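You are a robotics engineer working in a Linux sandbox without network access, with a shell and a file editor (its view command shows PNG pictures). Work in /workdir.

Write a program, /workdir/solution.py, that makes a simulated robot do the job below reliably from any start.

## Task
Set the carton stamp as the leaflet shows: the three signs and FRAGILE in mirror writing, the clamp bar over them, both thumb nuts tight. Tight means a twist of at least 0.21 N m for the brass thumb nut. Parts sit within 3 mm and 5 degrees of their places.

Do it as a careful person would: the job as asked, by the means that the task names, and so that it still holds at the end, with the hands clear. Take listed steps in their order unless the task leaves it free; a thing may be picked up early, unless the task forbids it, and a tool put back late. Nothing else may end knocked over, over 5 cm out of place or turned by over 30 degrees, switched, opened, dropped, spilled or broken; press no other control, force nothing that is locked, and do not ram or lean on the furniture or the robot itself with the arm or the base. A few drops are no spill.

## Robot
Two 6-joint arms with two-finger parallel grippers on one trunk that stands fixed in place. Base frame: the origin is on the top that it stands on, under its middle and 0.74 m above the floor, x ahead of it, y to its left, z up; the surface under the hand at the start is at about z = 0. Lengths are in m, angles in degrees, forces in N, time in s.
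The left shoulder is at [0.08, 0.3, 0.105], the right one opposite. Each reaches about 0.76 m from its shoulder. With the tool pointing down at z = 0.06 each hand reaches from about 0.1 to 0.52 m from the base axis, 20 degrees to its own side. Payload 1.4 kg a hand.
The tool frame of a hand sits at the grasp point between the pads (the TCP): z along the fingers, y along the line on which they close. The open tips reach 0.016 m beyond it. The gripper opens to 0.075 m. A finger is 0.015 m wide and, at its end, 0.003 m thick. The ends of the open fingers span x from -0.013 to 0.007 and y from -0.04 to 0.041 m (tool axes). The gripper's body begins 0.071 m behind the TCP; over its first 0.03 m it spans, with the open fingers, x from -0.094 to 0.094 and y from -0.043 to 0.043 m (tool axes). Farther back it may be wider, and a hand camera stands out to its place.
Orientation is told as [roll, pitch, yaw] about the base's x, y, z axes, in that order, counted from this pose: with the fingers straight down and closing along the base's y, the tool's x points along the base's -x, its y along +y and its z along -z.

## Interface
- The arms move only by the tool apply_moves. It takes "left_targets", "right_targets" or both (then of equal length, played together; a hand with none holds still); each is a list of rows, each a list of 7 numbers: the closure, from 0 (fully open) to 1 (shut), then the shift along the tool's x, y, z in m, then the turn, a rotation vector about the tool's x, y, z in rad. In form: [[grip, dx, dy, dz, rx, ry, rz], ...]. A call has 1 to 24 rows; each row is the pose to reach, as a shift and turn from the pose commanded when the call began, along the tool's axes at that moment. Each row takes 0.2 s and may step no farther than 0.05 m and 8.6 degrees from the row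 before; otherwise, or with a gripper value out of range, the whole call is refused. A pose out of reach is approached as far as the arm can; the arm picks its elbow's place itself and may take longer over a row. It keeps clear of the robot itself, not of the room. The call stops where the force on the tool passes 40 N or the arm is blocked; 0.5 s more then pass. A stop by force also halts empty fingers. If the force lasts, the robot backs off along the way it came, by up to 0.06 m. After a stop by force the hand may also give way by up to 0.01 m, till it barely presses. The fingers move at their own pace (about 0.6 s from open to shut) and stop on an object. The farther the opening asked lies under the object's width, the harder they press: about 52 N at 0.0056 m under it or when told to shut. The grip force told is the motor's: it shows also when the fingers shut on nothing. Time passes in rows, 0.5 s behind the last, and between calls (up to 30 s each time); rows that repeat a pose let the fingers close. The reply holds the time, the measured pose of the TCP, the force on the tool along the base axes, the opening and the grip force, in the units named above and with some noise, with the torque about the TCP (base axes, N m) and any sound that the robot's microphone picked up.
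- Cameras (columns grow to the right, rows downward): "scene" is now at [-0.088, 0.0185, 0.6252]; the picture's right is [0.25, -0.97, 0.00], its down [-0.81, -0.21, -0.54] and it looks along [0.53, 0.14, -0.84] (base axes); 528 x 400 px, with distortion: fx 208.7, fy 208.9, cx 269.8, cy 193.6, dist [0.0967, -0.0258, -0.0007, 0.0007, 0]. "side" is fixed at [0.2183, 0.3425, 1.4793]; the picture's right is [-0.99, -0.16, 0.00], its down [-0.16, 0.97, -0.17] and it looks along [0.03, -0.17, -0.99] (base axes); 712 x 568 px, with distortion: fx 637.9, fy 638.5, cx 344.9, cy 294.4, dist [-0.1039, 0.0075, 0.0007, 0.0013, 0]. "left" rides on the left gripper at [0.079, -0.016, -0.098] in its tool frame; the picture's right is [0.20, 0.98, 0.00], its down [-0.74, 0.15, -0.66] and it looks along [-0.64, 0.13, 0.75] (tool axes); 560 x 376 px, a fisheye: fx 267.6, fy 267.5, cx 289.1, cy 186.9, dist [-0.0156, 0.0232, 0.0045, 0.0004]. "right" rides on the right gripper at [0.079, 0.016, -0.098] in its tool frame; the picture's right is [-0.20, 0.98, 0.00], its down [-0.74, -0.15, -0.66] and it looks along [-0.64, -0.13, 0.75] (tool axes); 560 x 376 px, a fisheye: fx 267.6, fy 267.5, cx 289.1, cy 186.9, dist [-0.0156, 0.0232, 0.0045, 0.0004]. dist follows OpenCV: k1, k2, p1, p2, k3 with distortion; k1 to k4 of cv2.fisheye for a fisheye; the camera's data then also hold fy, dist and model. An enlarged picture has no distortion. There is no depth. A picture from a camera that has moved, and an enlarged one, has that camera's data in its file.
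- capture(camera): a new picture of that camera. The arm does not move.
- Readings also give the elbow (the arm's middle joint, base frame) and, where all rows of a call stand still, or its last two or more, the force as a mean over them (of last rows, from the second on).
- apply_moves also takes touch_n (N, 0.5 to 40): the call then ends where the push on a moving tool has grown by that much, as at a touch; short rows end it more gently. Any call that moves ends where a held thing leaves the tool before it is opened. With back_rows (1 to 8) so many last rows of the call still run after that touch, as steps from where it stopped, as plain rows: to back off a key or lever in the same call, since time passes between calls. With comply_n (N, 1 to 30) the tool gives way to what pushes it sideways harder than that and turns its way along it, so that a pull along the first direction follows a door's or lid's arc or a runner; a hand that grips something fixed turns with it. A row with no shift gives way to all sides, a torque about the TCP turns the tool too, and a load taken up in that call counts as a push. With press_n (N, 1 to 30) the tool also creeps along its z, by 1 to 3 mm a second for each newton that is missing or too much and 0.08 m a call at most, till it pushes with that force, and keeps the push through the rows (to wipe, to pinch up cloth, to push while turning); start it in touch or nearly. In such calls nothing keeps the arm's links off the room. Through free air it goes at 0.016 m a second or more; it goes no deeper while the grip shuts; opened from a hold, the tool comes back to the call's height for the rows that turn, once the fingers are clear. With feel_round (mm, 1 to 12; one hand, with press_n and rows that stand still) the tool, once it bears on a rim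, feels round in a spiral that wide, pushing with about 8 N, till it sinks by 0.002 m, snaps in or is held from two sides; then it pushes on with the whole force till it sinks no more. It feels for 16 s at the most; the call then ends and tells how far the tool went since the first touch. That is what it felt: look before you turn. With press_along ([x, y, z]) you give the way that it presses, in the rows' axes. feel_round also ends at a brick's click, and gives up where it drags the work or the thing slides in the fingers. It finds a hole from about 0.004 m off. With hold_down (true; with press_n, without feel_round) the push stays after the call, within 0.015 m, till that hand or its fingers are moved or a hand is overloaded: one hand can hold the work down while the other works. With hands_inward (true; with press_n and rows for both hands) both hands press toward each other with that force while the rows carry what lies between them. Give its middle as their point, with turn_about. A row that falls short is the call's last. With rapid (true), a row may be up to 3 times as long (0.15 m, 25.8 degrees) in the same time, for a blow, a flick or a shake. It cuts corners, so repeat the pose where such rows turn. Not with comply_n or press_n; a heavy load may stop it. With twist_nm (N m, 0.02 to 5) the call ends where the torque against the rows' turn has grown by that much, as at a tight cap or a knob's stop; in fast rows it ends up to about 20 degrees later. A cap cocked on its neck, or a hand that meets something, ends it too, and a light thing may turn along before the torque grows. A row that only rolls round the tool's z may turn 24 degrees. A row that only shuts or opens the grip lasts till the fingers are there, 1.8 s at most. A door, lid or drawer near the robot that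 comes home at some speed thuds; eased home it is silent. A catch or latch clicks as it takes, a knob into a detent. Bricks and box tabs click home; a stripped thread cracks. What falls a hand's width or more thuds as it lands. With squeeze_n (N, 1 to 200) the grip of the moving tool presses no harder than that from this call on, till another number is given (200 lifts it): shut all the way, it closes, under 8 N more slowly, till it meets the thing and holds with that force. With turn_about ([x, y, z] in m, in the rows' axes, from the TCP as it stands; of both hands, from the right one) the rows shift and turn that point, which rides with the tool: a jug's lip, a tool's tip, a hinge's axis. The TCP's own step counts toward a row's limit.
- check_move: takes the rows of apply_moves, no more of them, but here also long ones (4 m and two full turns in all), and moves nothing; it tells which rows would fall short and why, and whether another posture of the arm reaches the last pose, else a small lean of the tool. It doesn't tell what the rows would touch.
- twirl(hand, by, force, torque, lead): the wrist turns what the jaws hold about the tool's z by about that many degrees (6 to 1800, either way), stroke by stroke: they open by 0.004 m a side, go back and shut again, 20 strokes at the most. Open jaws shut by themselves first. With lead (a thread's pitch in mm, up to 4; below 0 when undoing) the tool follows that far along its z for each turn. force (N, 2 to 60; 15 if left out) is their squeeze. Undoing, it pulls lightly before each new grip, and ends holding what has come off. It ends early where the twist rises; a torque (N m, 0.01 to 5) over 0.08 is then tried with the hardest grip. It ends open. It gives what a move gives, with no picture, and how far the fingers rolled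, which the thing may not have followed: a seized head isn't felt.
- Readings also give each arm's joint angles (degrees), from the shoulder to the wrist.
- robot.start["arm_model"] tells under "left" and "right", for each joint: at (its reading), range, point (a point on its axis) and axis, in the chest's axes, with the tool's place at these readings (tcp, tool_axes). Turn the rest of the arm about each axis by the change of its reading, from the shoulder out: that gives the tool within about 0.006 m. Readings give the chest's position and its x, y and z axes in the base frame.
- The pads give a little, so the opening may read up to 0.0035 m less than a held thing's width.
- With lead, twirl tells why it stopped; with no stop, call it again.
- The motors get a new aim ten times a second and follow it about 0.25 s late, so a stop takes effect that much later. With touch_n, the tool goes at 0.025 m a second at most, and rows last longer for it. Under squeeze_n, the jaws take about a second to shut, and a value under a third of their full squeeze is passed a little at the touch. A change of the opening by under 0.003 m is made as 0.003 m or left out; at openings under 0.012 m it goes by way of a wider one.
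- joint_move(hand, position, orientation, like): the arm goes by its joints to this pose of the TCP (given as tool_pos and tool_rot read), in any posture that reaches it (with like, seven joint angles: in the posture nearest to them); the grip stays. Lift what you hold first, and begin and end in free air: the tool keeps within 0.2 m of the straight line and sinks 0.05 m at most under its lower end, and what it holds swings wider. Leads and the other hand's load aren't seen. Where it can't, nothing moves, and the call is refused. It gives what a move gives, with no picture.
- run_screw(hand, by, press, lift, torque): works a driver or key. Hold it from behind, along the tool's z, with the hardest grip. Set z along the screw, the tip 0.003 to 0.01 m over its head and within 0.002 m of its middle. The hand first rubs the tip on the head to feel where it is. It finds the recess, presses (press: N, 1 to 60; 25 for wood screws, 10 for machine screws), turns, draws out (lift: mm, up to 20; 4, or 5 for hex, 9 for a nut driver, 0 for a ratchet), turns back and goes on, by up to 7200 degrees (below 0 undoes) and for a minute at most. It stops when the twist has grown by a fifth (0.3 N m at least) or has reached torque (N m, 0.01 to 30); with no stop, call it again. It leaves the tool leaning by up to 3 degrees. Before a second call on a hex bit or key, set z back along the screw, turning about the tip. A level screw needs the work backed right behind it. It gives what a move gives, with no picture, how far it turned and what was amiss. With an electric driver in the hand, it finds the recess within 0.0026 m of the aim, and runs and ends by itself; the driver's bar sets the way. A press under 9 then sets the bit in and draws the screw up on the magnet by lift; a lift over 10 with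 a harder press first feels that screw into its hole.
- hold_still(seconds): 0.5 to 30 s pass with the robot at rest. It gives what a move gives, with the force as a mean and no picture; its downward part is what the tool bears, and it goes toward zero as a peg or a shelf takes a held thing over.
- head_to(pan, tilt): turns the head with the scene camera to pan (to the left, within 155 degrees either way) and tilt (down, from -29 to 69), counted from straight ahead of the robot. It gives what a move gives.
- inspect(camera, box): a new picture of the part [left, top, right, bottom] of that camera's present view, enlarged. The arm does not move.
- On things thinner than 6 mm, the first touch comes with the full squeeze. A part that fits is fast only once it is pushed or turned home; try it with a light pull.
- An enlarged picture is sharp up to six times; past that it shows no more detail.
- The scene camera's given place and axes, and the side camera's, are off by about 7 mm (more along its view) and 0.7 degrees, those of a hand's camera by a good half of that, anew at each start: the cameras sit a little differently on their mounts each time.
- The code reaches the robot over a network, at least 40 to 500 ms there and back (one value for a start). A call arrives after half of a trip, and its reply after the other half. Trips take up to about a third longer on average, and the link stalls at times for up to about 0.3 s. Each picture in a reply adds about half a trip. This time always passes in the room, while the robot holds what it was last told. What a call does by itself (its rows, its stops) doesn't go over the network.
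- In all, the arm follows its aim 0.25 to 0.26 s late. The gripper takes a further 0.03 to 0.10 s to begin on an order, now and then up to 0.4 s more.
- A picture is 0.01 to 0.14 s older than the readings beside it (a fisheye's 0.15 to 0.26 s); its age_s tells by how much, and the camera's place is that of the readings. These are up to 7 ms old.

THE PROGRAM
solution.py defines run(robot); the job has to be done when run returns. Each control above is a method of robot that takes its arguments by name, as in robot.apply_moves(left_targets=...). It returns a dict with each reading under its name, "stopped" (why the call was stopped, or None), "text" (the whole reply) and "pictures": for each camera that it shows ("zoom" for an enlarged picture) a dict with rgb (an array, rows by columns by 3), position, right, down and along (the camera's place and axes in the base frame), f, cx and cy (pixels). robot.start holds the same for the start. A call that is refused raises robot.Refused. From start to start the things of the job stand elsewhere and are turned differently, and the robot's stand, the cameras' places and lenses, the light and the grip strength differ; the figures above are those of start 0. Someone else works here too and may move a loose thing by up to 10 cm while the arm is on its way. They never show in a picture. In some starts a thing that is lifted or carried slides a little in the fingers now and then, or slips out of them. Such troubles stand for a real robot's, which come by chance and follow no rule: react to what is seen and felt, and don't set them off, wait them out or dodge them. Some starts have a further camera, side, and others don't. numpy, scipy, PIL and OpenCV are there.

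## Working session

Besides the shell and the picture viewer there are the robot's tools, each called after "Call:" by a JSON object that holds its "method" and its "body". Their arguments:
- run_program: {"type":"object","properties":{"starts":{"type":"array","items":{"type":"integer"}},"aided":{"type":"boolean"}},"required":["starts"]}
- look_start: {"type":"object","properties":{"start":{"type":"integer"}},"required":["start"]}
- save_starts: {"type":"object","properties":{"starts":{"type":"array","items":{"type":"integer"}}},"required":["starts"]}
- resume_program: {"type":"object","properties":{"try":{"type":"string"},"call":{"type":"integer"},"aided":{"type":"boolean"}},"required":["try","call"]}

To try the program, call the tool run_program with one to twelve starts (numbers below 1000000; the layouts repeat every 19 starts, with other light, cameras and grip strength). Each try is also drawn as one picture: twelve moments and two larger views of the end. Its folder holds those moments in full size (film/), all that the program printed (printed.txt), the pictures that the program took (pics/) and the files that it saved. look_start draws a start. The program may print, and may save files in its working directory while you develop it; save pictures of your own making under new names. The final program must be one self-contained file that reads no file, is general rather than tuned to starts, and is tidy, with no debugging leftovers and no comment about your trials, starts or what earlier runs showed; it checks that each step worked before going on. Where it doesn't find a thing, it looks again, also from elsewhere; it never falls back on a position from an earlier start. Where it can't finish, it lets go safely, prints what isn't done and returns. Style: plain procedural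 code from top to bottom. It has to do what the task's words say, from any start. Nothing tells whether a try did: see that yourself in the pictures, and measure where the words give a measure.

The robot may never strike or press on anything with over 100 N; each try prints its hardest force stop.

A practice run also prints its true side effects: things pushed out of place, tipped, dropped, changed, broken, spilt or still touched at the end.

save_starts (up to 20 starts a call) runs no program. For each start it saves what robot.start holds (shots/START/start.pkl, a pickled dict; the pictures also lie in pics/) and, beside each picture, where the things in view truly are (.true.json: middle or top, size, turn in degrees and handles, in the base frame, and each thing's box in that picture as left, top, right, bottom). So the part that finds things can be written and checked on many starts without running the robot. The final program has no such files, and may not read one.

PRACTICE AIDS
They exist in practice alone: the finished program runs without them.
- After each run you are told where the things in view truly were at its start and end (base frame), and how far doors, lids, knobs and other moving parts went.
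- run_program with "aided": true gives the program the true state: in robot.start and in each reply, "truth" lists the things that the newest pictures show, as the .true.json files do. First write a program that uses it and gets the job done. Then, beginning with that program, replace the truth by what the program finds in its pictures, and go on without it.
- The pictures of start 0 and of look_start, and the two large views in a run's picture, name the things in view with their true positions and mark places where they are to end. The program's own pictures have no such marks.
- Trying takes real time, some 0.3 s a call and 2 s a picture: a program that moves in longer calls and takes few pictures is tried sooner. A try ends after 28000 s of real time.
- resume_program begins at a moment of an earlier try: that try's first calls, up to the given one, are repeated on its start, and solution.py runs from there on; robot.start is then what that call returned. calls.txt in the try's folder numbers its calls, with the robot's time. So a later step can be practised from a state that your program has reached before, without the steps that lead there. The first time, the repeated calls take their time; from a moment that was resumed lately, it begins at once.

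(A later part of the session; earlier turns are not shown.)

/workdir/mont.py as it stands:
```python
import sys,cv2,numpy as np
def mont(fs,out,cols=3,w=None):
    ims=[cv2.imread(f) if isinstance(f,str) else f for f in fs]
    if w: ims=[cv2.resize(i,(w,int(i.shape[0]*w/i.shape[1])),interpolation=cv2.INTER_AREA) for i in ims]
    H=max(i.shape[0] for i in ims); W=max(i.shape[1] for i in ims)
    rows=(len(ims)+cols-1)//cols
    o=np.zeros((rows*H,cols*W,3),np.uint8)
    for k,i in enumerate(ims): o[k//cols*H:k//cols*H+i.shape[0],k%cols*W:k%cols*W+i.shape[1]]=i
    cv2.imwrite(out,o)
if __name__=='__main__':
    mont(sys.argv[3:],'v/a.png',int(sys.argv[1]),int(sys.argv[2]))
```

```bash
cd /workdir && cat src/p5_arm.py src/p6_find.py src/p7_see.py
```

```text
# ---------------------------------------------------------------- the arms
# A "read" pose is one as the motors tell it and as the rows command it. All other poses are true
# ones, in a frame in which the table top is z = 0. Each arm's measured errors link the two.

DOWN = np.diag([-1.0, 1.0, -1.0])
WRIST = np.array([-0.044, 0, -0.1663])
LINKS = np.array([0.264, 0.25225, 0.074])
ELBOW_BEND = 13.76
JOINT_LOW = np.array([-148, -88, 2, -88, 2, -118])
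JOINT_HIGH = np.array([173, 118, 175, 88, 178, 118])
# By friction a joint stays put within SLACK of its aim, and it ends a slow move LAG behind it.
SLACK = np.array([0.5, 1.3, 1.3, 0.9, 0.7, 0.85])
LAG = np.array([0.25, 0.65, 0.5, 0.47, 0.32, 0.35])
SINKING = np.array([1, 1, 1, -1, 1, 1])
FULL_OPENING = 0.075
# The expected size of an arm's errors: its stand (6), joint zeros (6), sag (3), camera mount (6).
ERROR_SIZES = np.r_[[10 * MM] * 3, np.radians([1, 1, 1.5]), [1, 1.5, 2, 2.5, 2.5, 2.5], [0.7, 0.7, 1],
                    [0.3 * MM, 0.3 * MM, 0.5 * MM], np.radians([0.3] * 3)]


def shoulder(arm):
    return np.array([0.06, 0.3 * arm["side"], 0.105])


def link_angles(joints):
    return np.radians(np.cumsum(joints[1:4]) - (0, ELBOW_BEND, 0))


def tool_pose(arm, joints):
    side, angles = arm["side"], link_angles(joints)
    swing = turn("z", -side * joints[0])
    wrist = shoulder(arm) + swing @ (0.02 + LINKS @ np.sin(angles), 0, LINKS @ np.cos(angles))
    rotation = (swing @ turn("y", sum(joints[1:4]) - 180) @ turn("x", side * (joints[4] - 90))
                @ turn("z", side * joints[5]) @ DOWN)
    return pose(wrist - rotation @ WRIST, rotation)


def joint_angles(arm, tool):
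    """The joint angles for a pose; one that is too far away gives an elbow beyond its limit."""
    side = arm["side"]
    x, y, z = place(tool, WRIST) - shoulder(arm)
    swing = math.degrees(math.atan2(y, x))
    hand = turn("z", -swing) @ tool[:3, :3] @ DOWN
    pitch = math.atan2(hand[0, 2], hand[2, 2])
    out, up = math.hypot(x, y) - 0.02 + LINKS[2] * math.sin(pitch), z + LINKS[2] * math.cos(pitch)
    cosine = (out * out + up * up - LINKS[0] ** 2 - LINKS[1] ** 2) / (2 * LINKS[0] * LINKS[1])
    bend = math.acos(max(cosine, -1)) if cosine < 1 else -1.0
    upper = math.atan2(out, up) - math.atan2(LINKS[1] * math.sin(bend), LINKS[0] + LINKS[1] * cosine)
    upper, elbow = math.degrees(upper), math.degrees(bend) + ELBOW_BEND
    return np.array([-side * swing, upper, elbow, math.degrees(pitch) + 180 - upper - elbow,
                     90 - side * math.degrees(math.asin(hand[1, 2])),
                     side * math.degrees(math.atan2(hand[1, 0], hand[1, 1]))])


def joint_errors(errors, joints):
    upper, fore, hand = np.sin(link_angles(joints))
    return errors[6:12] + np.r_[0, errors[12:15] * (upper + 0.6 * fore, fore, hand), 0, 0]


def true_tool(arm, joints, errors=None):
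    errors = arm["errors"] if errors is None else errors
    return from_vector(errors[:6]) @ tool_pose(arm, joints + joint_errors(errors, joints))


def joints_for(arm, tool):
    """The joint readings at which the tool truly has this pose."""
    joints = joint_angles(arm, arm["from_world"] @ tool)
    return joints - joint_errors(arm["errors"], joints - arm["errors"][6:12])


def joint_room(arm, tool):
    """How far the joints are from their limits, and the elbow from straight, in degrees."""
    joints = joints_for(arm, tool)
    return min((joints - JOINT_LOW).min(), (JOINT_HIGH - joints).min(), joints[2] - 30)


def take_reading(arm, reply):
    angles = reply[arm["name"] + "_tool_rot"]
    rotation = Rotation.from_euler("xyz", angles, degrees=True).as_matrix() @ DOWN
    arm["read"] = pose(reply[arm["name"] + "_tool_pos"], rotation)
    arm["width"] = reply[arm["name"] + "_grip_width"]
    arm["reply"] = reply


def where(arm):
    """The true pose of the tool."""
    return true_tool(arm, joint_angles(arm, arm["read"]))


def aimed(arm):
    """The true pose that the tool is told to have."""
    return true_tool(arm, joint_angles(arm, arm["aim"]))


def rows_for(arm, path):
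    back = inv(arm["aim"])
    closure = float(np.clip(1 - arm["opening"] / FULL_OPENING, 0, 1))
    return {arm["name"] + "_targets": [[closure, *to_vector(back @ tool_pose(arm, joints)).tolist()]
                                       for joints in path]}


def play(arm, path, **options):
    """Runs through a list of joint angles, one row each. Tells whether it got to the end."""
    for first in range(0, len(path), 24):
        rows = path[first:first + 24]
        reply = arm["robot"].apply_moves(**rows_for(arm, rows), **options)
        take_reading(arm, reply)
        arm["aim"] = tool_pose(arm, rows[-1])
        if reply["stopped"] or "short" in reply["text"]:
            arm["aim"], arm["adrift"] = arm["read"], True
            return False
    return True


def set_aim(arm):
    """Makes the robot's commanded pose a known one again after a stop. Only in free air."""
    angles = Rotation.from_matrix(arm["aim"][:3, :3] @ DOWN).as_euler("xyz", degrees=True)
    posture = np.insert(joint_angles(arm, arm["aim"]), 2, 0)
    try:
        take_reading(arm, arm["robot"].joint_move(
            hand=arm["name"], position=arm["aim"][:3, 3].tolist(), orientation=angles.tolist(),
            like=posture.tolist()))
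        arm["adrift"] = False
    except arm["robot"].Refused:
        arm["aim"] = arm["read"]


def paced(arm, waypoints, stride=0.035, least=1):
    """Rows through joint waypoints that begin and end gently; stride is the longest step."""
    tools = [tool_pose(arm, joints) for joints in waypoints]
    steps = [to_vector(inv(before) @ after) for before, after in zip(tools, tools[1:])]
    way = np.r_[0, np.cumsum([max(norm(step[:3]) / stride, np.degrees(norm(step[3:])) / 7.5, 1e-6)
                              for step in steps])]
    count = max(math.ceil(way[-1]) + 2, least)
    speeds = np.minimum(np.minimum(np.arange(1, count + 1), np.arange(count, 0, -1)) / 3, 1)
    while speeds.sum() < way[-1]:
        speeds = np.insert(speeds, len(speeds) // 2, 1)
    marks = np.cumsum(speeds) / speeds.sum() * way[-1]
    return list(np.array([np.interp(marks, way, column) for column in np.transpose(waypoints)]).T)


def straight(arm, start, end, count=5):
    """Joint waypoints along the straight line between two true poses."""
    step = to_vector(inv(start) @ end)
    return [joints_for(arm, start @ from_vector(step * share)) for share in np.linspace(0, 1, count)]


def set_grip(arm, opening, **options):
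    arm["opening"] = opening
    return play(arm, [joint_angles(arm, arm["aim"])] * 2, **options)
# ---------------------------------------------------------------- finding the parts in a picture
# Each picture carries "eye", the camera's true pose, "covers", the solids that hide things from
# it (in its frame), and "doubt", how far off the eye may be in m and in degrees.

PATCH = 56


def top_view(picture, centre, half, height, step):
    """The picture laid onto a level plane (x down the rows, y along them), and where it is valid."""
    xs, ys = (c + np.arange(-round(h / step), round(h / step) + 1) * step for c, h in zip(centre, half))
    points = np.dstack([*np.meshgrid(xs, ys, indexing="ij"), np.full((len(xs), len(ys)), height)])
    seen = place(inv(picture["eye"]), points)
    pixels = project(picture, seen)
    free = np.ones(picture["rgb"].shape[:2], np.uint8)
    for corners in picture["covers"]:
        cv2.fillConvexPoly(free, cv2.convexHull(np.int32(project(picture, corners))), 0)
    valid = in_picture(picture, pixels) & (seen[..., 2] > 0.02) & (sample(free, pixels) > 0)
    return sample(smoothed(picture), pixels) + 3, valid, points[..., :2]


def redness(colours):
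    return np.clip((0.74 - colours[..., 1] / colours[..., 0]) / 0.3, 0, 1)


def yellowness(colours):
    return np.clip((0.7 - colours[..., 2] / colours[..., 1]) / 0.16, 0, 1) * (1 - redness(colours))


def blobs(strength, valid, points, least_area, widest):
    """The middles of the patches of a top view in mm steps that could be a part in full view."""
    mask = np.uint8((strength > 0.5) & valid)
    joined = cv2.morphologyEx(mask, cv2.MORPH_CLOSE, np.ones((5, 5), np.uint8))
    count, labels, stats, _ = cv2.connectedComponentsWithStats(joined)
    inner = cv2.erode(np.uint8(valid), np.ones((9, 9), np.uint8), borderValue=0)
    return [points[(labels == k) & (mask > 0)].mean(0) for k in range(1, count)
            if stats[k, 4] >= least_area and stats[k, 2:4].max() <= widest and inner[labels == k].all()]


@functools.cache
def glyph_templates():
    """Every glyph at every turn, drawn about its middle: (name, yaw, middle) and the drawings."""
    labels, drawings = [], []
    for name, yaw in itertools.product(GLYPHS, range(0, 360, 6)):
        loops = [loop @ turn("z", yaw)[:2, :2].T for loop in glyph_loops(name)]
        moments = [cv2.moments(np.float32(loop / MM)) for loop in loops]
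        middle = sum(np.array([m["m10"], m["m01"]]) for m in moments) / sum(m["m00"] for m in moments) * MM
        drawing = np.zeros((4 * PATCH + 4,) * 2, np.float32)
        cv2.fillPoly(drawing, [np.int32(((loop - middle)[:, ::-1] / MM * 4 + 2 * PATCH + 1.5) * 16)
                               for loop in loops], 1.0, shift=4)
        labels.append((name, yaw, middle))
        drawings.append(cv2.resize(drawing, (PATCH + 1,) * 2, interpolation=cv2.INTER_AREA))
    return labels, np.array(drawings)


def read_glyph(picture, centre):
    """The block whose glyph best matches the red patch at centre: its name, pose and the match."""
    colours, valid, _ = top_view(picture, centre, [PATCH / 2 * MM] * 2, (FACE_Z + GLYPH_Z) / 2, MM)
    labels, drawings = glyph_templates()
    eye = picture["eye"][:3, 3]
    smear = np.int32(np.round((centre - eye[:2]) / (eye[2] - FACE_Z) * 1.3))
    drawings = np.maximum(drawings, np.maximum(np.roll(drawings, smear, (1, 2)), np.roll(drawings, -smear, (1, 2))))
    drawings = unit(gaussian_filter(drawings, (0, 0.7, 0.7)).reshape(len(labels), -1))
    near = np.hypot(*(np.indices(valid.shape) - PATCH / 2)) < 24
    patch = redness(colours) * valid * near
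    shifts = list(itertools.product(range(-2, 3), repeat=2))
    matches = drawings @ unit(np.array([np.roll(patch, shift, (0, 1)).ravel() for shift in shifts])).T
    best, shift = np.unravel_index(matches.argmax(), matches.shape)
    name, yaw, middle = labels[best]
    return name, flat_pose(*(centre - middle - np.array(shifts[shift]) * MM), yaw), matches.max()


def fit_lying(picture, shape, guess, slack, turn_slack):
    """Fits a shape that lies flat near guess. The result's pose is in the table's frame."""
    shift, tilt = picture["doubt"]
    start = inv(picture["eye"]) @ guess
    reach = float(np.clip(slack * picture["f"] / norm(start[:3, 3]), 3, 25))
    spread = [slack + shift] * 2 + [shift, tilt, tilt, turn_slack]
    result = fit_shape(picture, shape, start, spread, [reach, reach / 2 + 1, reach / 4 + 1.5, 2],
                       picture["covers"])
    result["pose"] = picture["eye"] @ result["pose"]
    return result


def fit_part(picture, name, guess, slack=2 * MM, turn_slack=6):
    return fit_lying(picture, functools.partial(part_edges, name), guess, slack, turn_slack)


def most_met(results):
    return max(results, key=lambda result: result["met"])


def flattened(frame):
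    return flat_pose(*frame[:2, 3], yaw_of(frame))


def red_patches(picture, centre, half):
    colours, valid, points = top_view(picture, centre, half, (FACE_Z + GLYPH_Z) / 2, MM)
    return blobs(redness(colours), valid, points, 45, 48)


def yellow_patches(picture, centre, half):
    colours, valid, points = top_view(picture, centre, half, 0.7 * NUT_Z, MM)
    return blobs(yellowness(colours), valid, points, 250, 52)


def block_at(picture, centre):
    """The name and pose of the upright block whose glyph is the red patch at centre, or None."""
    name, frame, match = read_glyph(picture, centre)
    return (name, frame) if match > 0.87 else None


def nut_at(picture, centre):
    """The pose of the nut that lies flat at centre, or None."""
    best = most_met(fit_part(picture, NUTS[0], flat_pose(*centre, yaw), 3 * MM, 10) for yaw in (0, 15))
    return best["pose"] if best["share"] > 0.5 and best["met"] > 45 else None


def bar_near(picture, guess):
    """The best fit of the bar within a few mm of guess."""
    return most_met(fit_part(picture, "bar", guess @ pose((across * MM, 0, 0)), 4 * MM, 2) for across in (-4, 0, 4))


def likely_places(pictures, edges, centre, half, height, yaws, count):
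    """The flat poses at which a shape's edges best follow the edges in the pictures."""
    step = 2 * MM
    field, cover = 0, 0
    for picture in pictures:
        colours, valid, points = top_view(picture, centre, half, height, step / 2)
        colours = cv2.GaussianBlur(np.log(colours + 10), (0, 0), 1.0)
        slope = cv2.Sobel(colours, cv2.CV_32F, 0, 1) + 1j * cv2.Sobel(colours, cv2.CV_32F, 1, 0)
        doubled = (slope * slope).mean(-1)
        valid = cv2.erode(np.uint8(valid), np.ones((7, 7), np.uint8))
        field, cover = field + doubled / (abs(doubled) + 0.04) * valid, cover + valid
    field = gaussian_filter(field / np.maximum(cover, 1), 1.5)[::2, ::2]
    points = points[::2, ::2]
    size = round(norm(edges[:, :2], axis=1).max() / step) + 1
    votes = []
    for yaw in yaws:
        turned = moved_edges(flat_pose(0, 0, yaw), edges)
        kernel = np.zeros((2 * size + 1,) * 2, complex)
        np.add.at(kernel, tuple(np.int32(np.round(turned[:, :2] / step) + size).T),
                  (turned[:, 6] + 1j * turned[:, 7]) ** 2 * turned[:, 12])
        votes.append(sum(cv2.filter2D(np.float32(part(field)), -1, np.float32(part(kernel)),
                                      borderType=cv2.BORDER_CONSTANT) for part in (np.real, np.imag)))
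    best_yaw, votes = np.argmax(votes, 0), np.max(votes, 0)
    places = []
    for _ in range(count):
        row, column = np.unravel_index(votes.argmax(), votes.shape)
        cv2.circle(votes, (int(column), int(row)), 6, -1e9, -1)
        places.append(flat_pose(*points[row, column], yaws[best_yaw[row, column]]))
    return places
# ---------------------------------------------------------------- the hand cameras


def mount(arm, errors=None):
    """The hand camera's true pose in the tool frame."""
    errors = arm["errors"] if errors is None else errors
    return pose(TIPS) @ from_vector(errors[15:]) @ pose(-TIPS) @ arm["camera"]


def shoot(arm, focus=None, span=0.07):
    """A picture of the hand camera; with focus, an enlarged one, span wide at that point of the tool frame."""
    name, lens, swivel = arm["name"], arm["lens"], np.eye(4)
    if focus is None:
        picture = arm["robot"].capture(camera=name)["pictures"][name]
    else:
        point = place(inv(arm["camera"]), focus)
        half = np.clip(span / 2 / norm(point) * lens["f"], 45, 150)
        centre = np.clip(project(lens, point), half, np.array(lens["rgb"].shape[1::-1]) - half)
        box = np.int32(np.r_[centre - half, centre + half]).tolist()
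        picture = arm["robot"].inspect(camera=name, box=box)["pictures"]["zoom"]
        swivel[:3, :3] = (inv(arm["read"] @ arm["told_camera"]) @ camera_pose(picture))[:3, :3]
    joints = joint_angles(arm, camera_pose(picture) @ inv(arm["told_camera"] @ swivel))
    in_tool = mount(arm) @ swivel
    solids = hand_solids(arm["width"])
    if arm["holds"] and focus is None:
        solids += [place(arm["held"], corners) for corners in part_solids(arm["holds"])]
    covers = [place(inv(in_tool), corners) for corners in solids]
    return dict(picture, joints=joints, swivel=swivel, in_tool=in_tool, covers=covers,
                eye=true_tool(arm, joints) @ in_tool, doubt=(2 * MM, 0.5))


def measure_camera(arm):
    """Measures from the open fingertips where the camera sits on the hand."""
    picture = shoot(arm, TIPS - (0, 0, 0.01), 0.115)
    shape = functools.partial(fingertip_edges, arm["width"])
    start = inv(picture["in_tool"])
    turns = likely_turns(picture, moved_edges(start, shape(picture["in_tool"][:3, 3])), 45, 3)
    best = most_met(fit_shape(picture, shape, start, [5 * MM] * 3 + [0.3] * 3, [14, 8, 5, 3, 2],
                              pivot=start @ pose(TIPS), guess=each @ start) for each in turns)
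    if best["share"] < 0.65:
        return False
    arm["camera"] = inv(picture["swivel"] @ best["pose"])
    return True


def fit_errors(arm, chase):
    """Finds the arm's errors that best explain its sights of the chase."""
    def misses(scaled):
        errors = scaled * ERROR_SIZES
        found = [scaled]
        for joints, seen in arm["sights"]:
            miss = to_vector(inv(chase) @ true_tool(arm, joints, errors) @ mount(arm, errors) @ seen)
            found.append(miss / np.repeat([0.5 * MM, np.radians(0.15)], 3) * 0.2 / norm(seen[:3, 3]))
        return np.concatenate(found)

    fit = least_squares(misses, arm["errors"] / ERROR_SIZES, loss="soft_l1", f_scale=2.0, xtol=1e-4)
    arm["errors"] = fit.x * ERROR_SIZES
    arm["from_world"] = inv(from_vector(arm["errors"][:6]))
    return abs(fit.fun[len(ERROR_SIZES):]).reshape(-1, 6).max(1)


def sight_chase(picture, chase):
    """Fits the empty chase in a picture whose eye is only roughly known. The pose is in its frame."""
    start = inv(picture["eye"]) @ chase
    edges = moved_edges(start, chase_edges(inv(start)[:3, 3]))
    turns = likely_turns(picture, edges[~hidden(edges[:, :3], np.zeros(3), picture["covers"])], 50, 6)
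    return most_met(fit_shape(picture, chase_edges, each @ start, [0.015] * 3 + [4] * 3, [12, 8, 5, 3, 2, 2],
                              picture["covers"]) for each in turns)
```

```bash
cd /workdir && cat src/p8_plan.py src/p9_survey.py src/pa_grasp.py
```

```text
# ---------------------------------------------------------------- moving about

CARRY_Z = 0.05
# The cards at the back lean away from the robot by this many m for each m of height.
CARD_SLOPE = 0.7
STAND_ROOM, POLE_ROOM = 0.2, 0.19


@functools.cache
def hand_points(opening):
    """Points all over the fingers, then on the gripper's body and the camera, in the tool frame."""
    heights = np.r_[np.arange(FINGER[0][0], -20, -4), -35, -58]
    sections = np.array([np.interp(-heights, [-s[0] for s in FINGER], column) for column in zip(*FINGER)]).T
    fingers = [(x, sign * (opening / 2 / MM + y), z) for z, low, high, thickness in sections
               for x in np.linspace(low, high, 5) for y in (0.3, thickness) for sign in (1, -1)]
    body = box_corners((-94, -50, -101), (10, 50, -71))
    camera = box_corners((65, -38, -125), (105, 38, -85))
    return np.vstack([fingers, body, camera]) * MM


def reach_back(tool, opening=FULL_OPENING):
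    """How far ahead a leaning card must stand to be clear of the hand."""
    return (place(tool, hand_points(opening)) @ (1, 0, -CARD_SLOPE)).max()


def drawn_in(world, arm, tool):
    """The nearest pose that is well clear of the arm's stand, the head's pole and the cards."""
    outward = (tool[:3, 3] - shoulder(arm)) * (1, 1, 0)
    radius, outward = norm(outward), unit(outward)
    tool = pose(outward * max(STAND_ROOM - radius, 0)) @ tool
    tool = pose((max(POLE_ROOM - norm(tool[:2, 3]), 0), 0, 0)) @ tool
    for _ in np.arange(STAND_ROOM, radius, 0.005):
        joints = joints_for(arm, tool)
        if reach_back(tool) < world["back"] and joints[2] > 28 and joints[3] < JOINT_HIGH[3] - 2:
            break
        tool = pose(-0.005 * outward) @ tool
    return tool


def way_to(world, arm, end):
    """Joint waypoints from the present aim to a true pose, swinging round the arm's stand."""
    start = aimed(arm)
    step = to_vector(inv(start) @ end)
    if norm(step[:3]) < 0.06 and np.degrees(norm(step[3:])) < 20:
        return straight(arm, start, end)
    ends = [drawn_in(world, arm, tool) for tool in (start, end)]
    joints = [joint_angles(arm, tool) for tool in ends]
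    offsets = [tool[:3, 3] - shoulder(arm) for tool in ends]
    polar = np.array([(np.degrees(np.arctan2(y, x)), np.hypot(x, y), z) for x, y, z in offsets])
    middle = []
    for share in np.linspace(0, 1, 17):
        angle, radius, height = polar[0] + share * (polar[1] - polar[0])
        rotation = tool_pose(arm, joints[0] + share * (joints[1] - joints[0]))[:3, :3]
        tool = pose(shoulder(arm) + turn("z", angle) @ (radius, 0, height), rotation)
        middle.append(joints_for(arm, drawn_in(world, arm, tool)))
    waypoints = straight(arm, start, ends[0]) + middle + straight(arm, ends[1], end)
    return list(np.clip(waypoints, JOINT_LOW + 1, JOINT_HIGH - 1))


def sinking(arm, start, end, stride):
    """Rows straight down, led by the lag so that the arm comes to rest at end."""
    waypoints = np.array(straight(arm, start, end))
    waypoints[:, [0, 4, 5]] = waypoints[-1, [0, 4, 5]]
    return paced(arm, waypoints + SINKING * LAG, stride)


def approach_path(world, arm, target, drop=0.0):
    """Rows that bring the tool to rest at target, sinking the last drop straight down.

    Every joint comes from the same side each time, so that its friction leaves the same lag.
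    """
    top = raised(target, drop)
    goal, ready = joints_for(arm, target), joints_for(arm, top)
    ready[[0, 4, 5]] = goal[[0, 4, 5]]
    wound = np.clip(ready - SINKING * np.maximum(2.2 * SLACK - abs(goal - ready), 0), JOINT_LOW, JOINT_HIGH)
    path = paced(arm, way_to(world, arm, true_tool(arm, wound))) + [wound]
    path += paced(arm, [wound, ready + SINKING * LAG], 0.012)
    if drop:
        path += sinking(arm, top, target, 0.012)
    return path + path[-1:]


def approach(world, arm, target, drop=0.0, **options):
    if arm["adrift"]:
        set_aim(arm)
    return play(arm, approach_path(world, arm, target, drop), **options)


def travel(world, arm, target):
    if arm["adrift"]:
        set_aim(arm)
    return play(arm, paced(arm, way_to(world, arm, target)))


def rise(arm, height):
    """Lifts the hand straight up by height."""
    start = aimed(arm)
    return play(arm, paced(arm, straight(arm, start, raised(start, height)), 0.02))


def hand_pose(position, yaw, pitch=0.0, roll=0.0):
    return pose(position, turn("z", yaw) @ turn("y", pitch) @ turn("x", roll) @ DOWN)


def park(world, arm):
    """Swings the arm out to its own side, clear of the other one."""
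    if not arm["parked"]:
        swing = 80 * arm["side"]
        travel(world, arm, hand_pose(shoulder(arm) + turn("z", swing) @ (0.22, 0, 0.02), swing))
        arm["parked"] = True


def take_turn(world, arm):
    for other in world["arms"]:
        if other is not arm:
            park(world, other)
    arm["parked"] = False


def viewing_pose(arm, point, yaw, pitch, roll, distance):
    """The tool pose at which the camera sees point just past the fingertips."""
    tool = hand_pose((0, 0, 0), yaw, pitch, roll)
    sight = arm["camera"][:3, 3] + distance * unit(np.array([-0.4, 0, 1]))
    return pose(point - place(tool, sight)) @ tool


def can_hover(world, arm, tool):
    """Whether the hand can wait at this pose, high above everything, with room to spare."""
    return (tool[2, 3] > 0.1 and tool[1, 3] * arm["side"] > -0.14 and joint_room(arm, tool) > 9
            and np.allclose(drawn_in(world, arm, tool), tool))


def calibration_poses(world, arm, count):
    """Views of the chase from postures that differ as much as can be."""
    options = itertools.product((-0.06, 0, 0.06), range(-180, 180, 30), (-32, -16, 0), (-15, 0, 15), (0.24, 0.3))
    tools = [viewing_pose(arm, place(world["chase"], (0, y, 0)), *view) for y, *view in options]
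    tools = [tool for tool in tools if can_hover(world, arm, tool)]
    joints = np.array([joints_for(arm, tool) for tool in tools]) * (1.5, 1, 1, 1, 1.5, 0.5)
    chosen = [int(norm(joints - joints.mean(0), axis=1).argmin())]
    while len(chosen) < count:
        chosen.append(int(norm(joints[:, None] - joints[chosen], axis=2).min(1).argmax()))
    return [tools[k] for k in sorted(chosen, key=lambda k: joints[k, 5])]


def calibrate(world, arm):
    """Measures the camera's mount and the arm's errors. Tells whether that worked."""
    take_turn(world, arm)
    arm["sights"], mounted = [], False
    for tool in calibration_poses(world, arm, 7):
        approach(world, arm, tool)
        mounted = mounted or measure_camera(arm)
        picture = shoot(arm)
        sight = sight_chase(picture, world["chase"])
        print("sight", arm["name"], mounted, round(sight["share"], 2), round(sight["met"]))  # DEV
        if sight["share"] > 0.5 and sight["met"] > 120:
            arm["sights"].append((picture["joints"], sight["pose"]))
            misses = fit_errors(arm, world["chase"])
    print("calibrated", misses.round(1), (arm["errors"] / ERROR_SIZES).round(1))  # DEV
    return mounted and len(arm["sights"]) >= 4 and np.median(misses) < 3
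# ---------------------------------------------------------------- keeping track of the parts

TABLE_CENTRE, TABLE_HALF = np.array([0.3, 0.0]), np.array([0.3, 0.76])


def known_at(world, point, reach):
    return [name for name, frame in world["parts"].items() if norm(frame[:2, 3] - point) < reach]


def note_nut(world, frame, wanted):
    """Files a nut that lies in a new place under the wanted name, or one that is still missing."""
    names = [name for name in NUTS if name not in world["parts"]]
    if names:
        world["parts"][wanted if wanted in names else names[0]] = frame


def scan(world, picture, centre, half, wanted=None):
    """Notes the blocks and nuts in a picture that lie where none was known."""
    for middle in red_patches(picture, centre, half):
        block = None if known_at(world, middle, 0.02) else block_at(picture, middle)
        if block and block[0] not in world["done"]:
            world["parts"][block[0]] = block[1]
    for middle in yellow_patches(picture, centre, half):
        frame = None if known_at(world, middle, 0.022) else nut_at(picture, middle)
        if frame is not None:
            note_nut(world, frame, wanted)


def head_zoom(world, corners):
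    """An enlarged picture of the head camera that shows these points."""
    whole = world["head"]
    pixels = project(whole, place(inv(camera_pose(whole)), corners))
    size = np.array(whole["rgb"].shape[1::-1])
    low = np.clip(pixels.min(0), 0, size - 40)
    box = np.int32(np.r_[low, np.clip(pixels.max(0) + 1, low + 40, size)]).tolist()
    picture = world["robot"].inspect(camera="scene", box=box)["pictures"]["zoom"]
    return dict(picture, eye=camera_pose(picture), covers=[], doubt=(8 * MM, 0.7))


def head_search(world, name, pictures):
    """Finds the chase or the bar in the head camera's pictures and measures it in a closer one."""
    if name == "chase":
        shape, height, yaws = functools.partial(chase_edges, filled=filled(world)), PLATE_Z, range(-180, 180, 3)
    else:
        shape, height, yaws = bar_edges, BAR_Z, range(-90, 90, 2)
    low, high = part_box(name)
    for guess in likely_places(pictures, shape(np.array([0, 0, 9])), TABLE_CENTRE, TABLE_HALF, height, yaws, 6):
        picture = head_zoom(world, place(guess, box_corners(low - 0.02, high + 0.02)))
        result = bar_near(picture, guess) if name == "bar" else fit_lying(picture, shape, guess, 5 * MM, 3)
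        print("head", name, round(result["share"], 2), (result["pose"][:3, 3] * 1e3).round(), round(yaw_of(result["pose"]), 1))  # DEV
        if result["share"] > 0.55:
            return flattened(result["pose"])
    return None


def survey(world, wanted=None, pan=0):
    """Goes over the whole table with the head camera while both arms stand aside."""
    for arm in world["arms"]:
        park(world, arm)
    world["robot"].head_to(pan=pan, tilt=55)
    world["head"] = world["robot"].capture(camera="scene")["pictures"]["scene"]
    half, pictures = TABLE_HALF / (2, 6) + 0.03, []
    for cell in itertools.product((-1 / 2, 1 / 2), np.arange(-5, 6, 2) / 6):
        centre = TABLE_CENTRE + cell * TABLE_HALF
        pictures.append(head_zoom(world, box_corners(np.r_[centre - half, 0], np.r_[centre + half, GLYPH_Z])))
        scan(world, pictures[-1], centre, half, wanted)
    if wanted == "chase":
        world["chase"] = head_search(world, "chase", pictures)
    if "bar" not in world["parts"]:
        frame = head_search(world, "bar", pictures)
        if frame is not None:
            world["parts"]["bar"] = frame


def bar_in(picture, centre):
    """The pose of the bar if it lies near centre in a hand camera's picture, or None."""
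    guesses = likely_places([picture], bar_edges(np.array([0, 0, 9])), centre, (0.28, 0.28), BAR_Z, range(-90, 90, 2), 3)
    best = most_met(bar_near(picture, guess) for guess in guesses)
    print("bar_in", round(best["share"], 2), round(best["met"]))  # DEV
    return best["pose"] if best["share"] > 0.5 and best["met"] > 200 else None


def lookouts(world, around=None):
    """Hand poses that look over the table, each with its arm and the point in view, nearest to around first."""
    found = []
    for arm in world["arms"]:
        for swing, radius, pitch in itertools.product((95, 55, 15, -25, -65), (0.2, 0.33), (0,)):
            swing *= arm["side"]
            tool = hand_pose(shoulder(arm) + turn("z", swing) @ (radius, 0, 0), swing, 12 if radius < 0.3 else -12)
            found.append((arm, drawn_in(world, arm, tool), (shoulder(arm) + turn("z", swing) @ (radius + 0.04, 0, 0))[:2]))
    return found if around is None else sorted(found, key=lambda entry: norm(entry[2] - around))


def sweep(world, wanted, views):
    """Looks for a part with the hand cameras."""
    for arm, tool, centre in views:
        if wanted in world["parts"]:
            break
        take_turn(world, arm)
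        arm["opening"] = FULL_OPENING
        approach(world, arm, tool)
        picture = shoot(arm)
        scan(world, picture, centre, (0.2, 0.2), wanted)
        frame = bar_in(picture, centre) if wanted == "bar" else None
        if frame is not None:
            world["parts"]["bar"] = frame
    return wanted in world["parts"]


def search(world, wanted):
    """Looks for a part near where it was last, then with the head camera, then everywhere."""
    last = world["lost"].pop(wanted, None)
    print("search", wanted, last)  # DEV
    if last is not None:
        if sweep(world, wanted, lookouts(world, last)[:2]):
            return True
        survey(world, wanted)
    if sweep(world, wanted, lookouts(world, last)):
        return True
    world["parts"] = {name: world["parts"][name] for name in world["done"]}
    survey(world, wanted, 10)
    return sweep(world, wanted, lookouts(world, last))


def lose(world, name, near):
    world["parts"].pop(name, None)
    world["lost"][name] = near[:2, 3]
# ---------------------------------------------------------------- choosing grasps
# A grasp holds the arm, the tool's pose in the part's frame, the part's width between the
# fingers, the opening on the way down, and a cost.

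LEANS = [(pitch, roll) for pitch in (0, -10, -20, -29, 12, 24) for roll in (0, -11, 11)]


def make_grasp(arm, name, yaw, pitch, roll):
    if name in GLYPHS:
        width, depth, middle = 2 * block_size(name)[2 if yaw % 180 else 1], 13.5 * MM, -3.5 * MM
    elif name == "bar":
        width, depth, middle = 2 * KNOB_RADIUS, BAR_Z + 2 * MM, -2 * MM
    else:
        width, depth, middle = 2 * NUT_RADIUS * np.cos(np.radians(15)), 2.5 * MM, 0.0
    opening = round(width + (10 + abs(roll) / 4) * MM, 4)
    tool = hand_pose((0, 0, 0), yaw, pitch, roll)
    x, y, _ = place(tool, (middle, 0, 8 * MM))
    tool[:3, 3] = -x, -y, depth - place(tool, hand_points(opening))[:, 2].min()
    return dict(arm=arm, tool=tool, width=width, opening=opening, yaw=yaw, lean=np.hypot(pitch, roll),
                cost=abs(pitch) / 20 + max(pitch, 0) / 10 + abs(roll) / 3)


def all_grasps(world, name, final=False):
    """Every way to hold a part or, with final, those in which it can be set in its place."""
    yaws = range(0, 360, 90 if name in GLYPHS else 30)
    leans = LEANS
    if final and name in NUTS:
        leans = LEANS[:1]
    elif final:
        yaws = (0, 180) if name == "bar" else yaws if name in SIGNS else (90, 270)
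        leans = [(pitch, roll) for pitch, roll in LEANS if not roll]
    return [make_grasp(arm, name, yaw, *lean) for arm in world["arms"] for yaw in yaws for lean in leans]


def obstacles(world, skip):
    """Boxes (pose, lowest corner, highest corner) round everything on the table but skip."""
    boxes = []
    for name, frame in {**world["parts"], "chase": world["chase"]}.items():
        if name != skip:
            low, high = part_box(name)
            if name in GLYPHS:
                top = np.r_[block_size(name)[[2, 1]], FACE_Z]
                boxes.append((frame, top * (-1, -1, 0), top))
                high = np.r_[high[:2], SHOULDER_Z]
            boxes.append((frame, low, high))
    return boxes


def clearance(points, boxes):
    gaps = [1.0]
    for frame, low, high in boxes:
        local = (points - frame[:3, 3]) @ frame[:3, :3]
        gaps.append(norm(np.maximum(np.maximum(low - local, local - high), 0), axis=1).min())
    return min(gaps)


def robot_clearance(world, points):
    """The distance of points from the arms' stands and the head's pole."""
    columns = [(shoulder(arm)[:2], 0.05, 0.11) for arm in world["arms"]] + [((0, 0), 0.035, 1.0)]
    return min(np.hypot(norm(points[:, :2] - centre, axis=1), np.maximum(points[:, 2] - height, 0)).min()
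               - radius for centre, radius, height in columns)


def grasp_cost(world, grasp, frame, boxes):
    """How awkward it is to hold a part that lies at frame; infinite if it cannot be done."""
    arm, tool = grasp["arm"], frame @ grasp["tool"]
    if tool[1, 3] * arm["side"] < -0.24:
        return np.inf
    room = min(joint_room(arm, tool), joint_room(arm, raised(tool, CARRY_Z - frame[2, 3])))
    beyond = reach_back(tool, grasp["opening"]) - world["back"]
    if room < 3 or beyond > max(frame[0, 3] + 0.02 - world["back"], 0):
        return np.inf
    points = place(tool, hand_points(grasp["opening"]))
    gap = clearance(points, [box for box in boxes if norm(box[0][:2, 3] - frame[:2, 3]) < norm(box[2]) + 0.1])
    own_gap = robot_clearance(world, points)
    if gap < 2 * MM or own_gap < -5 * MM:
        return np.inf
    return (max(12 - room, 0) / 6 + max(beyond, 0) / 0.02 + max(7 * MM - gap, 0) / (2 * MM)
            + max(0.03 - own_gap, 0) / 0.01 + max(-0.1 - tool[1, 3] * arm["side"], 0) / 0.04)


def cheapest(entry):
    return entry[0]


def ranked(world, grasps, frame, boxes):
    """The grasps that work on a part at frame, best first, as (cost, grasp)."""
    costs = [(grasp["cost"] + grasp_cost(world, grasp, frame, boxes), grasp) for grasp in grasps]
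    return sorted((entry for entry in costs if entry[0] < np.inf), key=cheapest)


def robot_allows(world, grasp, frame):
    """Close to its own body, asks the robot whether the hand can come down on a part."""
    arm, tool = grasp["arm"], frame @ grasp["tool"]
    if robot_clearance(world, place(tool, hand_points(grasp["opening"]))) > 0.04:
        return True
    trial = dict(arm, opening=grasp["opening"])
    path = approach_path(world, trial, tool, CARRY_Z)
    rows = [path[k] for k in np.int32(np.linspace(0, len(path) - 1, min(len(path), 24)))]
    return "every row is in reach" in arm["robot"].check_move(**rows_for(trial, rows))["text"]


def free_spots(world, name, boxes):
    """Poses on the bare table at which a part can be put down for a new grasp."""
    low, high = part_box(name)
    outline = np.array(list(itertools.product(np.linspace(low[0], high[0], 3),
                                              np.linspace(low[1], high[1], 15 if name == "bar" else 3), [0])))
    yaws = (-15, 0, 15, 165, 180, 195) if name == "bar" else range(0, 360, 30)
    spots = []
    for x, y in itertools.product(np.arange(0.16, world["back"], 0.03), np.arange(-0.48, 0.49, 0.04)):
        for yaw in yaws:
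            spot = flat_pose(x, y, yaw)
            points = place(spot, outline)
            gap = min(clearance(points, boxes), robot_clearance(world, points) - 0.09)
            if gap > 0.012:
                spots.append((max(0.045 - gap, 0) / 0.01, spot))
            elif name != "bar":
                break
    return spots


def plan_move(world, name, goals):
    """The best grasp for a part and where to take it: to one of goals, or to a spot for a new grasp."""
    frame, boxes = flattened(world["parts"][name]), obstacles(world, name)
    grasps = all_grasps(world, name, True)
    finals = sorted(((cost, grasp, goal) for goal in goals for cost, grasp in ranked(world, grasps, goal, boxes)),
                    key=cheapest)
    direct = sorted(((cost + grasp_cost(world, grasp, frame, boxes), grasp, goal) for cost, grasp, goal in finals),
                    key=cheapest)
    best = next((entry for entry in direct if entry[0] < np.inf and robot_allows(world, entry[1], frame)),
                (np.inf, None, None))
    detour = 6 if name == "bar" else 3
    if best[0] < detour + 1:
        return best[1:]
    allowed = (entry for entry in ranked(world, all_grasps(world, name), frame, boxes)
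               if robot_allows(world, entry[1], frame))
    firsts = list(itertools.islice(allowed, 4))
    for spot_cost, spot in free_spots(world, name, boxes) if firsts else ():
        spot_cost += detour + norm(spot[:2, 3] - goals[0][:2, 3]) + norm(spot[:2, 3] - frame[:2, 3])
        for first_cost, first in firsts:
            if spot_cost + first_cost < best[0]:
                cost = spot_cost + first_cost + grasp_cost(world, first, spot, boxes)
                for final_cost, final, _ in finals[:8]:
                    if cost + final_cost < best[0]:
                        total = cost + final_cost + 2 * grasp_cost(world, final, spot, boxes)
                        best = min(best, (total, first, spot), key=cheapest)
    return best[1:]


def goals_of(world, name):
    """The poses in which a part is in its place; a symmetric one has several."""
    if name in POCKETS:
        goal, turns = POCKETS[name], (0, 180) if name == "I" else (0,)
    elif name == "bar":
        goal, turns = pose(STUDS.mean(0) + (0, 0, PLATE_Z)), (0, 180)
    else:
        goal, turns = pose(STUDS[world["studs"][name]] + (0, 0, PLATE_Z + BAR_Z)), range(0, 360, 60)
    return [world["chase"] @ goal @ flat_pose(0, 0, yaw) for yaw in turns]
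```

```bash
cd /workdir && cat src/pb_steps.py src/pz_run.py dv.py dev_truth.py; ls runs | tail -20
```

```text
# ---------------------------------------------------------------- picking up and putting down


def filled(world):
    return [name for name in world["done"] if name in POCKETS]


def look_at_part(world, arm, name):
    """Measures a part that should lie below the hand, and notes what lies round it."""
    guess = world["parts"][name]
    lose(world, name, guess)
    picture = shoot(arm)
    scan(world, picture, guess[:2, 3], (0.14, 0.14), name)
    frame = bar_in(picture, guess[:2, 3]) if name == "bar" else world["parts"].get(name)
    if frame is None:
        return False
    world["parts"][name] = frame
    if name != "bar" and norm(frame[:2, 3] - guess[:2, 3]) < 0.03:
        frame = fit_part(picture, name, frame, 3 * MM)["pose"]
        picture = shoot(arm, place(inv(where(arm)) @ frame, (0, 0, 0.012)), 0.075)
        result = fit_part(picture, name, frame, 1.5 * MM, 3)
        print("look", name, round(result["share"], 2), ((result["pose"] - guess)[:3, 3] * 1e3).round(1), round(tilt_of(result["pose"]), 1))  # DEV
        if result["share"] < 0.3:
            lose(world, name, guess)
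            return False
        world["parts"][name] = result["pose"]
    return True


def measure_held(arm):
    """Measures how the held part sits in the hand. Tells whether it is still there."""
    name, held = arm["holds"], arm["held"]
    picture = shoot(arm) if name == "bar" else shoot(arm, place(held, (0, 0, 0.012)), 0.075)
    to_camera = inv(picture["in_tool"])
    covers = [place(to_camera, corners) for corners in hand_solids(arm["width"])]
    reaches = [8, 5, 3, 2, 2] if name == "bar" else [20, 12, 7, 4, 2.5, 2]
    result = fit_shape(picture, functools.partial(part_edges, name), to_camera @ held,
                       [3 * MM, MM, 3 * MM, 2, 5, 2], reaches, covers, pivot=to_camera @ pose(TIPS))
    print("held", name, round(result["share"], 2), (to_vector(picture["in_tool"] @ result["pose"] @ inv(held)) * [1e3, 1e3, 1e3, 57.3, 57.3, 57.3]).round(1))  # DEV
    if result["share"] > 0.3:
        arm["held"] = picture["in_tool"] @ result["pose"]
    return result["share"] > 0.3


def still_holds(arm):
    return arm["width"] > arm["grasp"]["width"] - 4 * MM


def held_pose(arm):
    return where(arm) @ arm["held"]


def let_go(arm):
    """Opens the fingers just enough and lifts them clear."""
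    arm["holds"] = None
    set_grip(arm, arm["grasp"]["width"] + 7 * MM)
    rise(arm, max(0.055 - place(aimed(arm), TIPS)[2], 0.005))


def pick(world, name, grasp):
    """Looks at a part, takes it and lifts it. Tells whether the hand now holds it."""
    arm, planned = grasp["arm"], flattened(world["parts"][name])
    take_turn(world, arm)
    arm["opening"] = min(grasp["opening"] + 0.02, FULL_OPENING)
    approach(world, arm, raised(planned @ grasp["tool"], 0.055))
    if not look_at_part(world, arm, name):
        return False
    frame = world["parts"][name]
    period = 180 if name in ("I", "bar") else 30 if name in NUTS else 360
    twist = yaw_of(inv(planned) @ frame)
    frame = frame @ flat_pose(0, 0, wrap(twist, period) - twist)
    world["parts"][name] = frame
    if (norm(frame[:2, 3] - planned[:2, 3]) > 0.025 or abs(wrap(twist, period)) > 16
            or grasp_cost(world, grasp, frame, obstacles(world, name)) == np.inf):
        return False
    target = frame @ grasp["tool"]
    arm["opening"] = grasp["opening"]
    approach(world, arm, target, 0.045)
    miss = place(where(arm), TIPS) - place(target, TIPS)
    arm["grasp"] = grasp
    if norm(miss) < 4 * MM:
        arm["holds"], arm["held"] = name, inv(where(arm)) @ frame
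        arm["held"][1, 3] = inv(grasp["tool"])[1, 3]
        set_grip(arm, 0)
    print("grasp", (miss * 1e3).round(1), arm["width"])  # DEV
    if arm["holds"] and -3.5 * MM < arm["width"] - grasp["width"] < 1.5 * MM:
        rise(arm, CARRY_Z + 4 * MM - frame[2, 3])
        if still_holds(arm) and measure_held(arm):
            return True
        print("LOST after lift", arm["width"], arm["reply"]["stopped"])  # DEV
        if still_holds(arm):
            approach(world, arm, raised(target, -MM), 0.03)
    let_go(arm)
    return False


def carry_over(world, arm, goal):
    """Brings the held part over goal. Tells whether it is still held."""
    for _ in range(3):
        arrived = approach(world, arm, raised(goal, CARRY_Z - goal[2, 3]) @ inv(arm["held"]))
        if arrived or not still_holds(arm):
            break
    return still_holds(arm) and measure_held(arm)


def put_down(world, arm, spot=None):
    """Puts the held part on the bare table, at spot if that is free."""
    name = arm["holds"]
    for _ in range(3):
        boxes = obstacles(world, name)
        if spot is None:
            here = held_pose(arm)[:2, 3]
            spots = sorted(((cost + 10 * norm(each[:2, 3] - here), each) for cost, each in free_spots(world, name, boxes)), key=cheapest)
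            spot = next(each for _, each in spots if grasp_cost(world, arm["grasp"], each, boxes) < 2)
        if not carry_over(world, arm, spot) and not still_holds(arm):
            break
        scan(world, shoot(arm), spot[:2, 3], (0.1, 0.1))
        if clearance(place(spot, box_corners(*part_box(name))), obstacles(world, name)) > 6 * MM:
            approach(world, arm, raised(spot, -2 * MM) @ inv(arm["held"]), CARRY_Z)
            if held_pose(arm)[2, 3] < 5 * MM:
                break
            rise(arm, CARRY_Z)
        spot = None
    world["parts"][name] = flattened(held_pose(arm))
    let_go(arm)


# ---------------------------------------------------------------- setting the parts


def look_at_chase(world, arm):
    """The chase's pose as this arm sees it from where it is, or None."""
    picture = shoot(arm)
    to_camera = inv(picture["eye"])
    covers = [place(inv(world["chase"]) @ world["parts"][name], corners)
              for name in world["done"] if name not in POCKETS for corners in part_solids(name)]
    shape = functools.partial(chase_edges, filled=filled(world), covers=covers)
    result = fit_shape(picture, shape, to_camera @ world["chase"], [2 * MM, 2 * MM, MM, 0.25, 0.25, 0.5],
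                       [6, 4, 3, 2, 2], picture["covers"], pivot=to_camera @ flat_pose(*where(arm)[:2, 3]))
    seen = picture["eye"] @ result["pose"]
    print("chase", round(result["share"], 2), round(result["met"]), (to_vector(inv(world["chase"]) @ seen) * [1e3, 1e3, 1e3, 57.3, 57.3, 57.3]).round(2))  # DEV
    return seen if result["share"] > 0.4 else None


def fitting_points(name):
    """The points of a part's sole that have to meet their places."""
    if name in POCKETS:
        return np.array([block_size(name) * (1, 1, 0), block_size(name) * (-1, -1, 0)])
    return STUDS * (0, 1, 0) if name == "bar" else np.zeros((1, 3))


def misses(arm, goal):
    points = fitting_points(arm["holds"])
    return place(held_pose(arm), points) - place(goal, points)


def line_up(world, arm, goal, height, drop):
    """Lets the held part down to height above goal until it comes to rest within a hair of the line."""
    aim = raised(goal, height)
    for attempt in range(5):
        approach(world, arm, aim @ inv(arm["held"]), drop)
        miss = misses(arm, raised(goal, height))
        print("  line", (miss * 1e3).round(1).tolist())  # DEV
        if not still_holds(arm) or norm(miss[:, :2], axis=1).max() < (0.7 + 0.1 * attempt) * MM:
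            break
        aim = aim @ from_vector(-0.4 * to_vector(inv(raised(goal, height)) @ held_pose(arm)))
        if attempt < 4:
            rise(arm, drop)
    return aim


def insert(world, arm, goal):
    """Lowers the held part into its pocket or onto its studs. Tells whether it went down."""
    name = arm["holds"]
    rim = PLATE_Z if name in POCKETS else STUD_Z
    seat = raised(goal, STUD_Z - 1.5 * MM - goal[2, 3]) if name in NUTS else goal
    for attempt in range(8):
        if not carry_over(world, arm, goal):
            return False
        chase = look_at_chase(world, arm)
        if chase is None:
            return False
        nudge = flat_pose(*turn("z", 120 * attempt)[:2, 0] * (attempt // 2) * 0.5 * MM)
        target = chase @ inv(world["chase"]) @ seat @ nudge
        height = rim + 3.5 * MM - seat[2, 3]
        aim = line_up(world, arm, target, height, 0.025)
        tool = aim @ inv(arm["held"])
        play(arm, sinking(arm, tool, raised(tool, -height - 3 * MM), 3 * MM))
        print("  sunk", (misses(arm, target) * 1e3).round(1).tolist(), arm["reply"][arm["name"] + "_force"], arm["reply"]["stopped"])  # DEV
        if not still_holds(arm):
            return False
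        if misses(arm, target)[:, 2].max() < 2.5 * MM:
            return True
        rise(arm, CARRY_Z - seat[2, 3])
    return False


def set_part(world, name):
    """Finds a part and sets it in its place, by way of a new grasp where need be."""
    for _ in range(10):
        if name not in world["parts"] and not search(world, name):
            return False
        grasp, goal = plan_move(world, name, goals_of(world, name))
        if grasp is None:
            print("NO PLAN", name, world["parts"][name][:2, 3])  # DEV
            lose(world, name, world["parts"][name])
            continue
        arm = grasp["arm"]
        print("PLAN", name, arm["reply"]["clock"], arm["name"], grasp["yaw"], grasp["lean"], goal[:3, 3].round(3))  # DEV
        if not pick(world, name, grasp):
            continue
        if goal[2, 3] == 0:
            put_down(world, arm, goal)
        elif insert(world, arm, goal):
            let_go(arm)
            world["parts"][name] = goal
            return True
        elif still_holds(arm):
            put_down(world, arm)
        else:
            print("LOST", name, arm["reply"]["stopped"])  # DEV
            lose(world, name, held_pose(arm))
            let_go(arm)
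    return False
# ---------------------------------------------------------------- the job


def new_arm(robot, name, side):
    lens = robot.start["pictures"][name]
    arm = dict(robot=robot, name=name, side=side, lens=lens, opening=FULL_OPENING, adrift=True, parked=False,
               holds=None, errors=np.zeros(len(ERROR_SIZES)), from_world=np.eye(4))
    take_reading(arm, robot.start)
    arm["aim"] = arm["read"]
    arm["camera"] = arm["told_camera"] = inv(arm["read"]) @ camera_pose(lens)
    return arm


def new_world(robot):
    return dict(robot=robot, arms=[new_arm(robot, "left", 1), new_arm(robot, "right", -1)],
                parts={}, lost={}, done=[], chase=None, back=0.46)
from core import *
import core, pickle
from mont import mont
np.set_printoptions(precision=2,suppress=True,linewidth=200)
def draw(pic,f,scale=2,gain=1.5,im=None,crop=0):
    if im is None: im=cv2.resize(np.clip(pic['rgb'][:,:,::-1]*gain,0,255).astype(np.uint8),None,fx=scale,fy=scale,interpolation=cv2.INTER_CUBIC)
    if 'edges' not in f: return im
    U=project(pic,place(f['pose'],f['edges'][:,:3]))
    for u,w in zip(U,f['match']): cv2.circle(im,(int((u[0]+.5)*scale),int((u[1]+.5)*scale)),1,(0,255,0) if w>.3 else (255,0,255),-1)
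    if crop:
        c=((U.min(0)+U.max(0))/2*scale); im=cv2.getRectSubPix(im,(crop,crop),(float(c[0]),float(c[1])))
    return im
def short(n): return n.split()[1].upper() if n.startswith('letter') else 'nut' if 'nut' in n else 'bar' if 'bar' in n else 'chase' if 'chase' in n else 'chart' if 'chart' in n else 'leaflet' if 'leaflet' in n else n.split()[0]
import json,glob,pickle
def truth(i):
    d={}
    for f in glob.glob(f'/workdir/shots/{i}/pics/*.true.json'):
        for t in json.load(open(f))['things']:
            d[(t['name'],tuple(t['centre']))]=t
    return list(d.values())
if __name__=='__main__':
  for i in range(19):
    s=pickle.load(open(f'shots/{i}/start.pkl','rb'))
    print(i,list(s['pictures']),s['left_tool_pos'],s['right_tool_pos'],s['head pan, tilt'], s['arm_model']['left']['point'][0], s['arm_model']['right']['point'][0], s['chest position'], s['pictures']['scene']['position'])
    print('   ','; '.join(f"{t['name'].replace(' type block','').replace('letter ','').replace('brass thumb ','').replace('carton stamp ','')} {t['centre'][0]:.2f},{t['centre'][1]:.2f},{t['yaw']:.0f}" for t in sorted(truth(i),key=lambda t:t['name'])))
002_start1
003_start1
004_start0
005_start15
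006_start3
006_start9
007_start9
008_start15
009_start15
010_start15
011_start15
012_start1
013_start2
014_start2
015_start2
016_start0
016_start2
```

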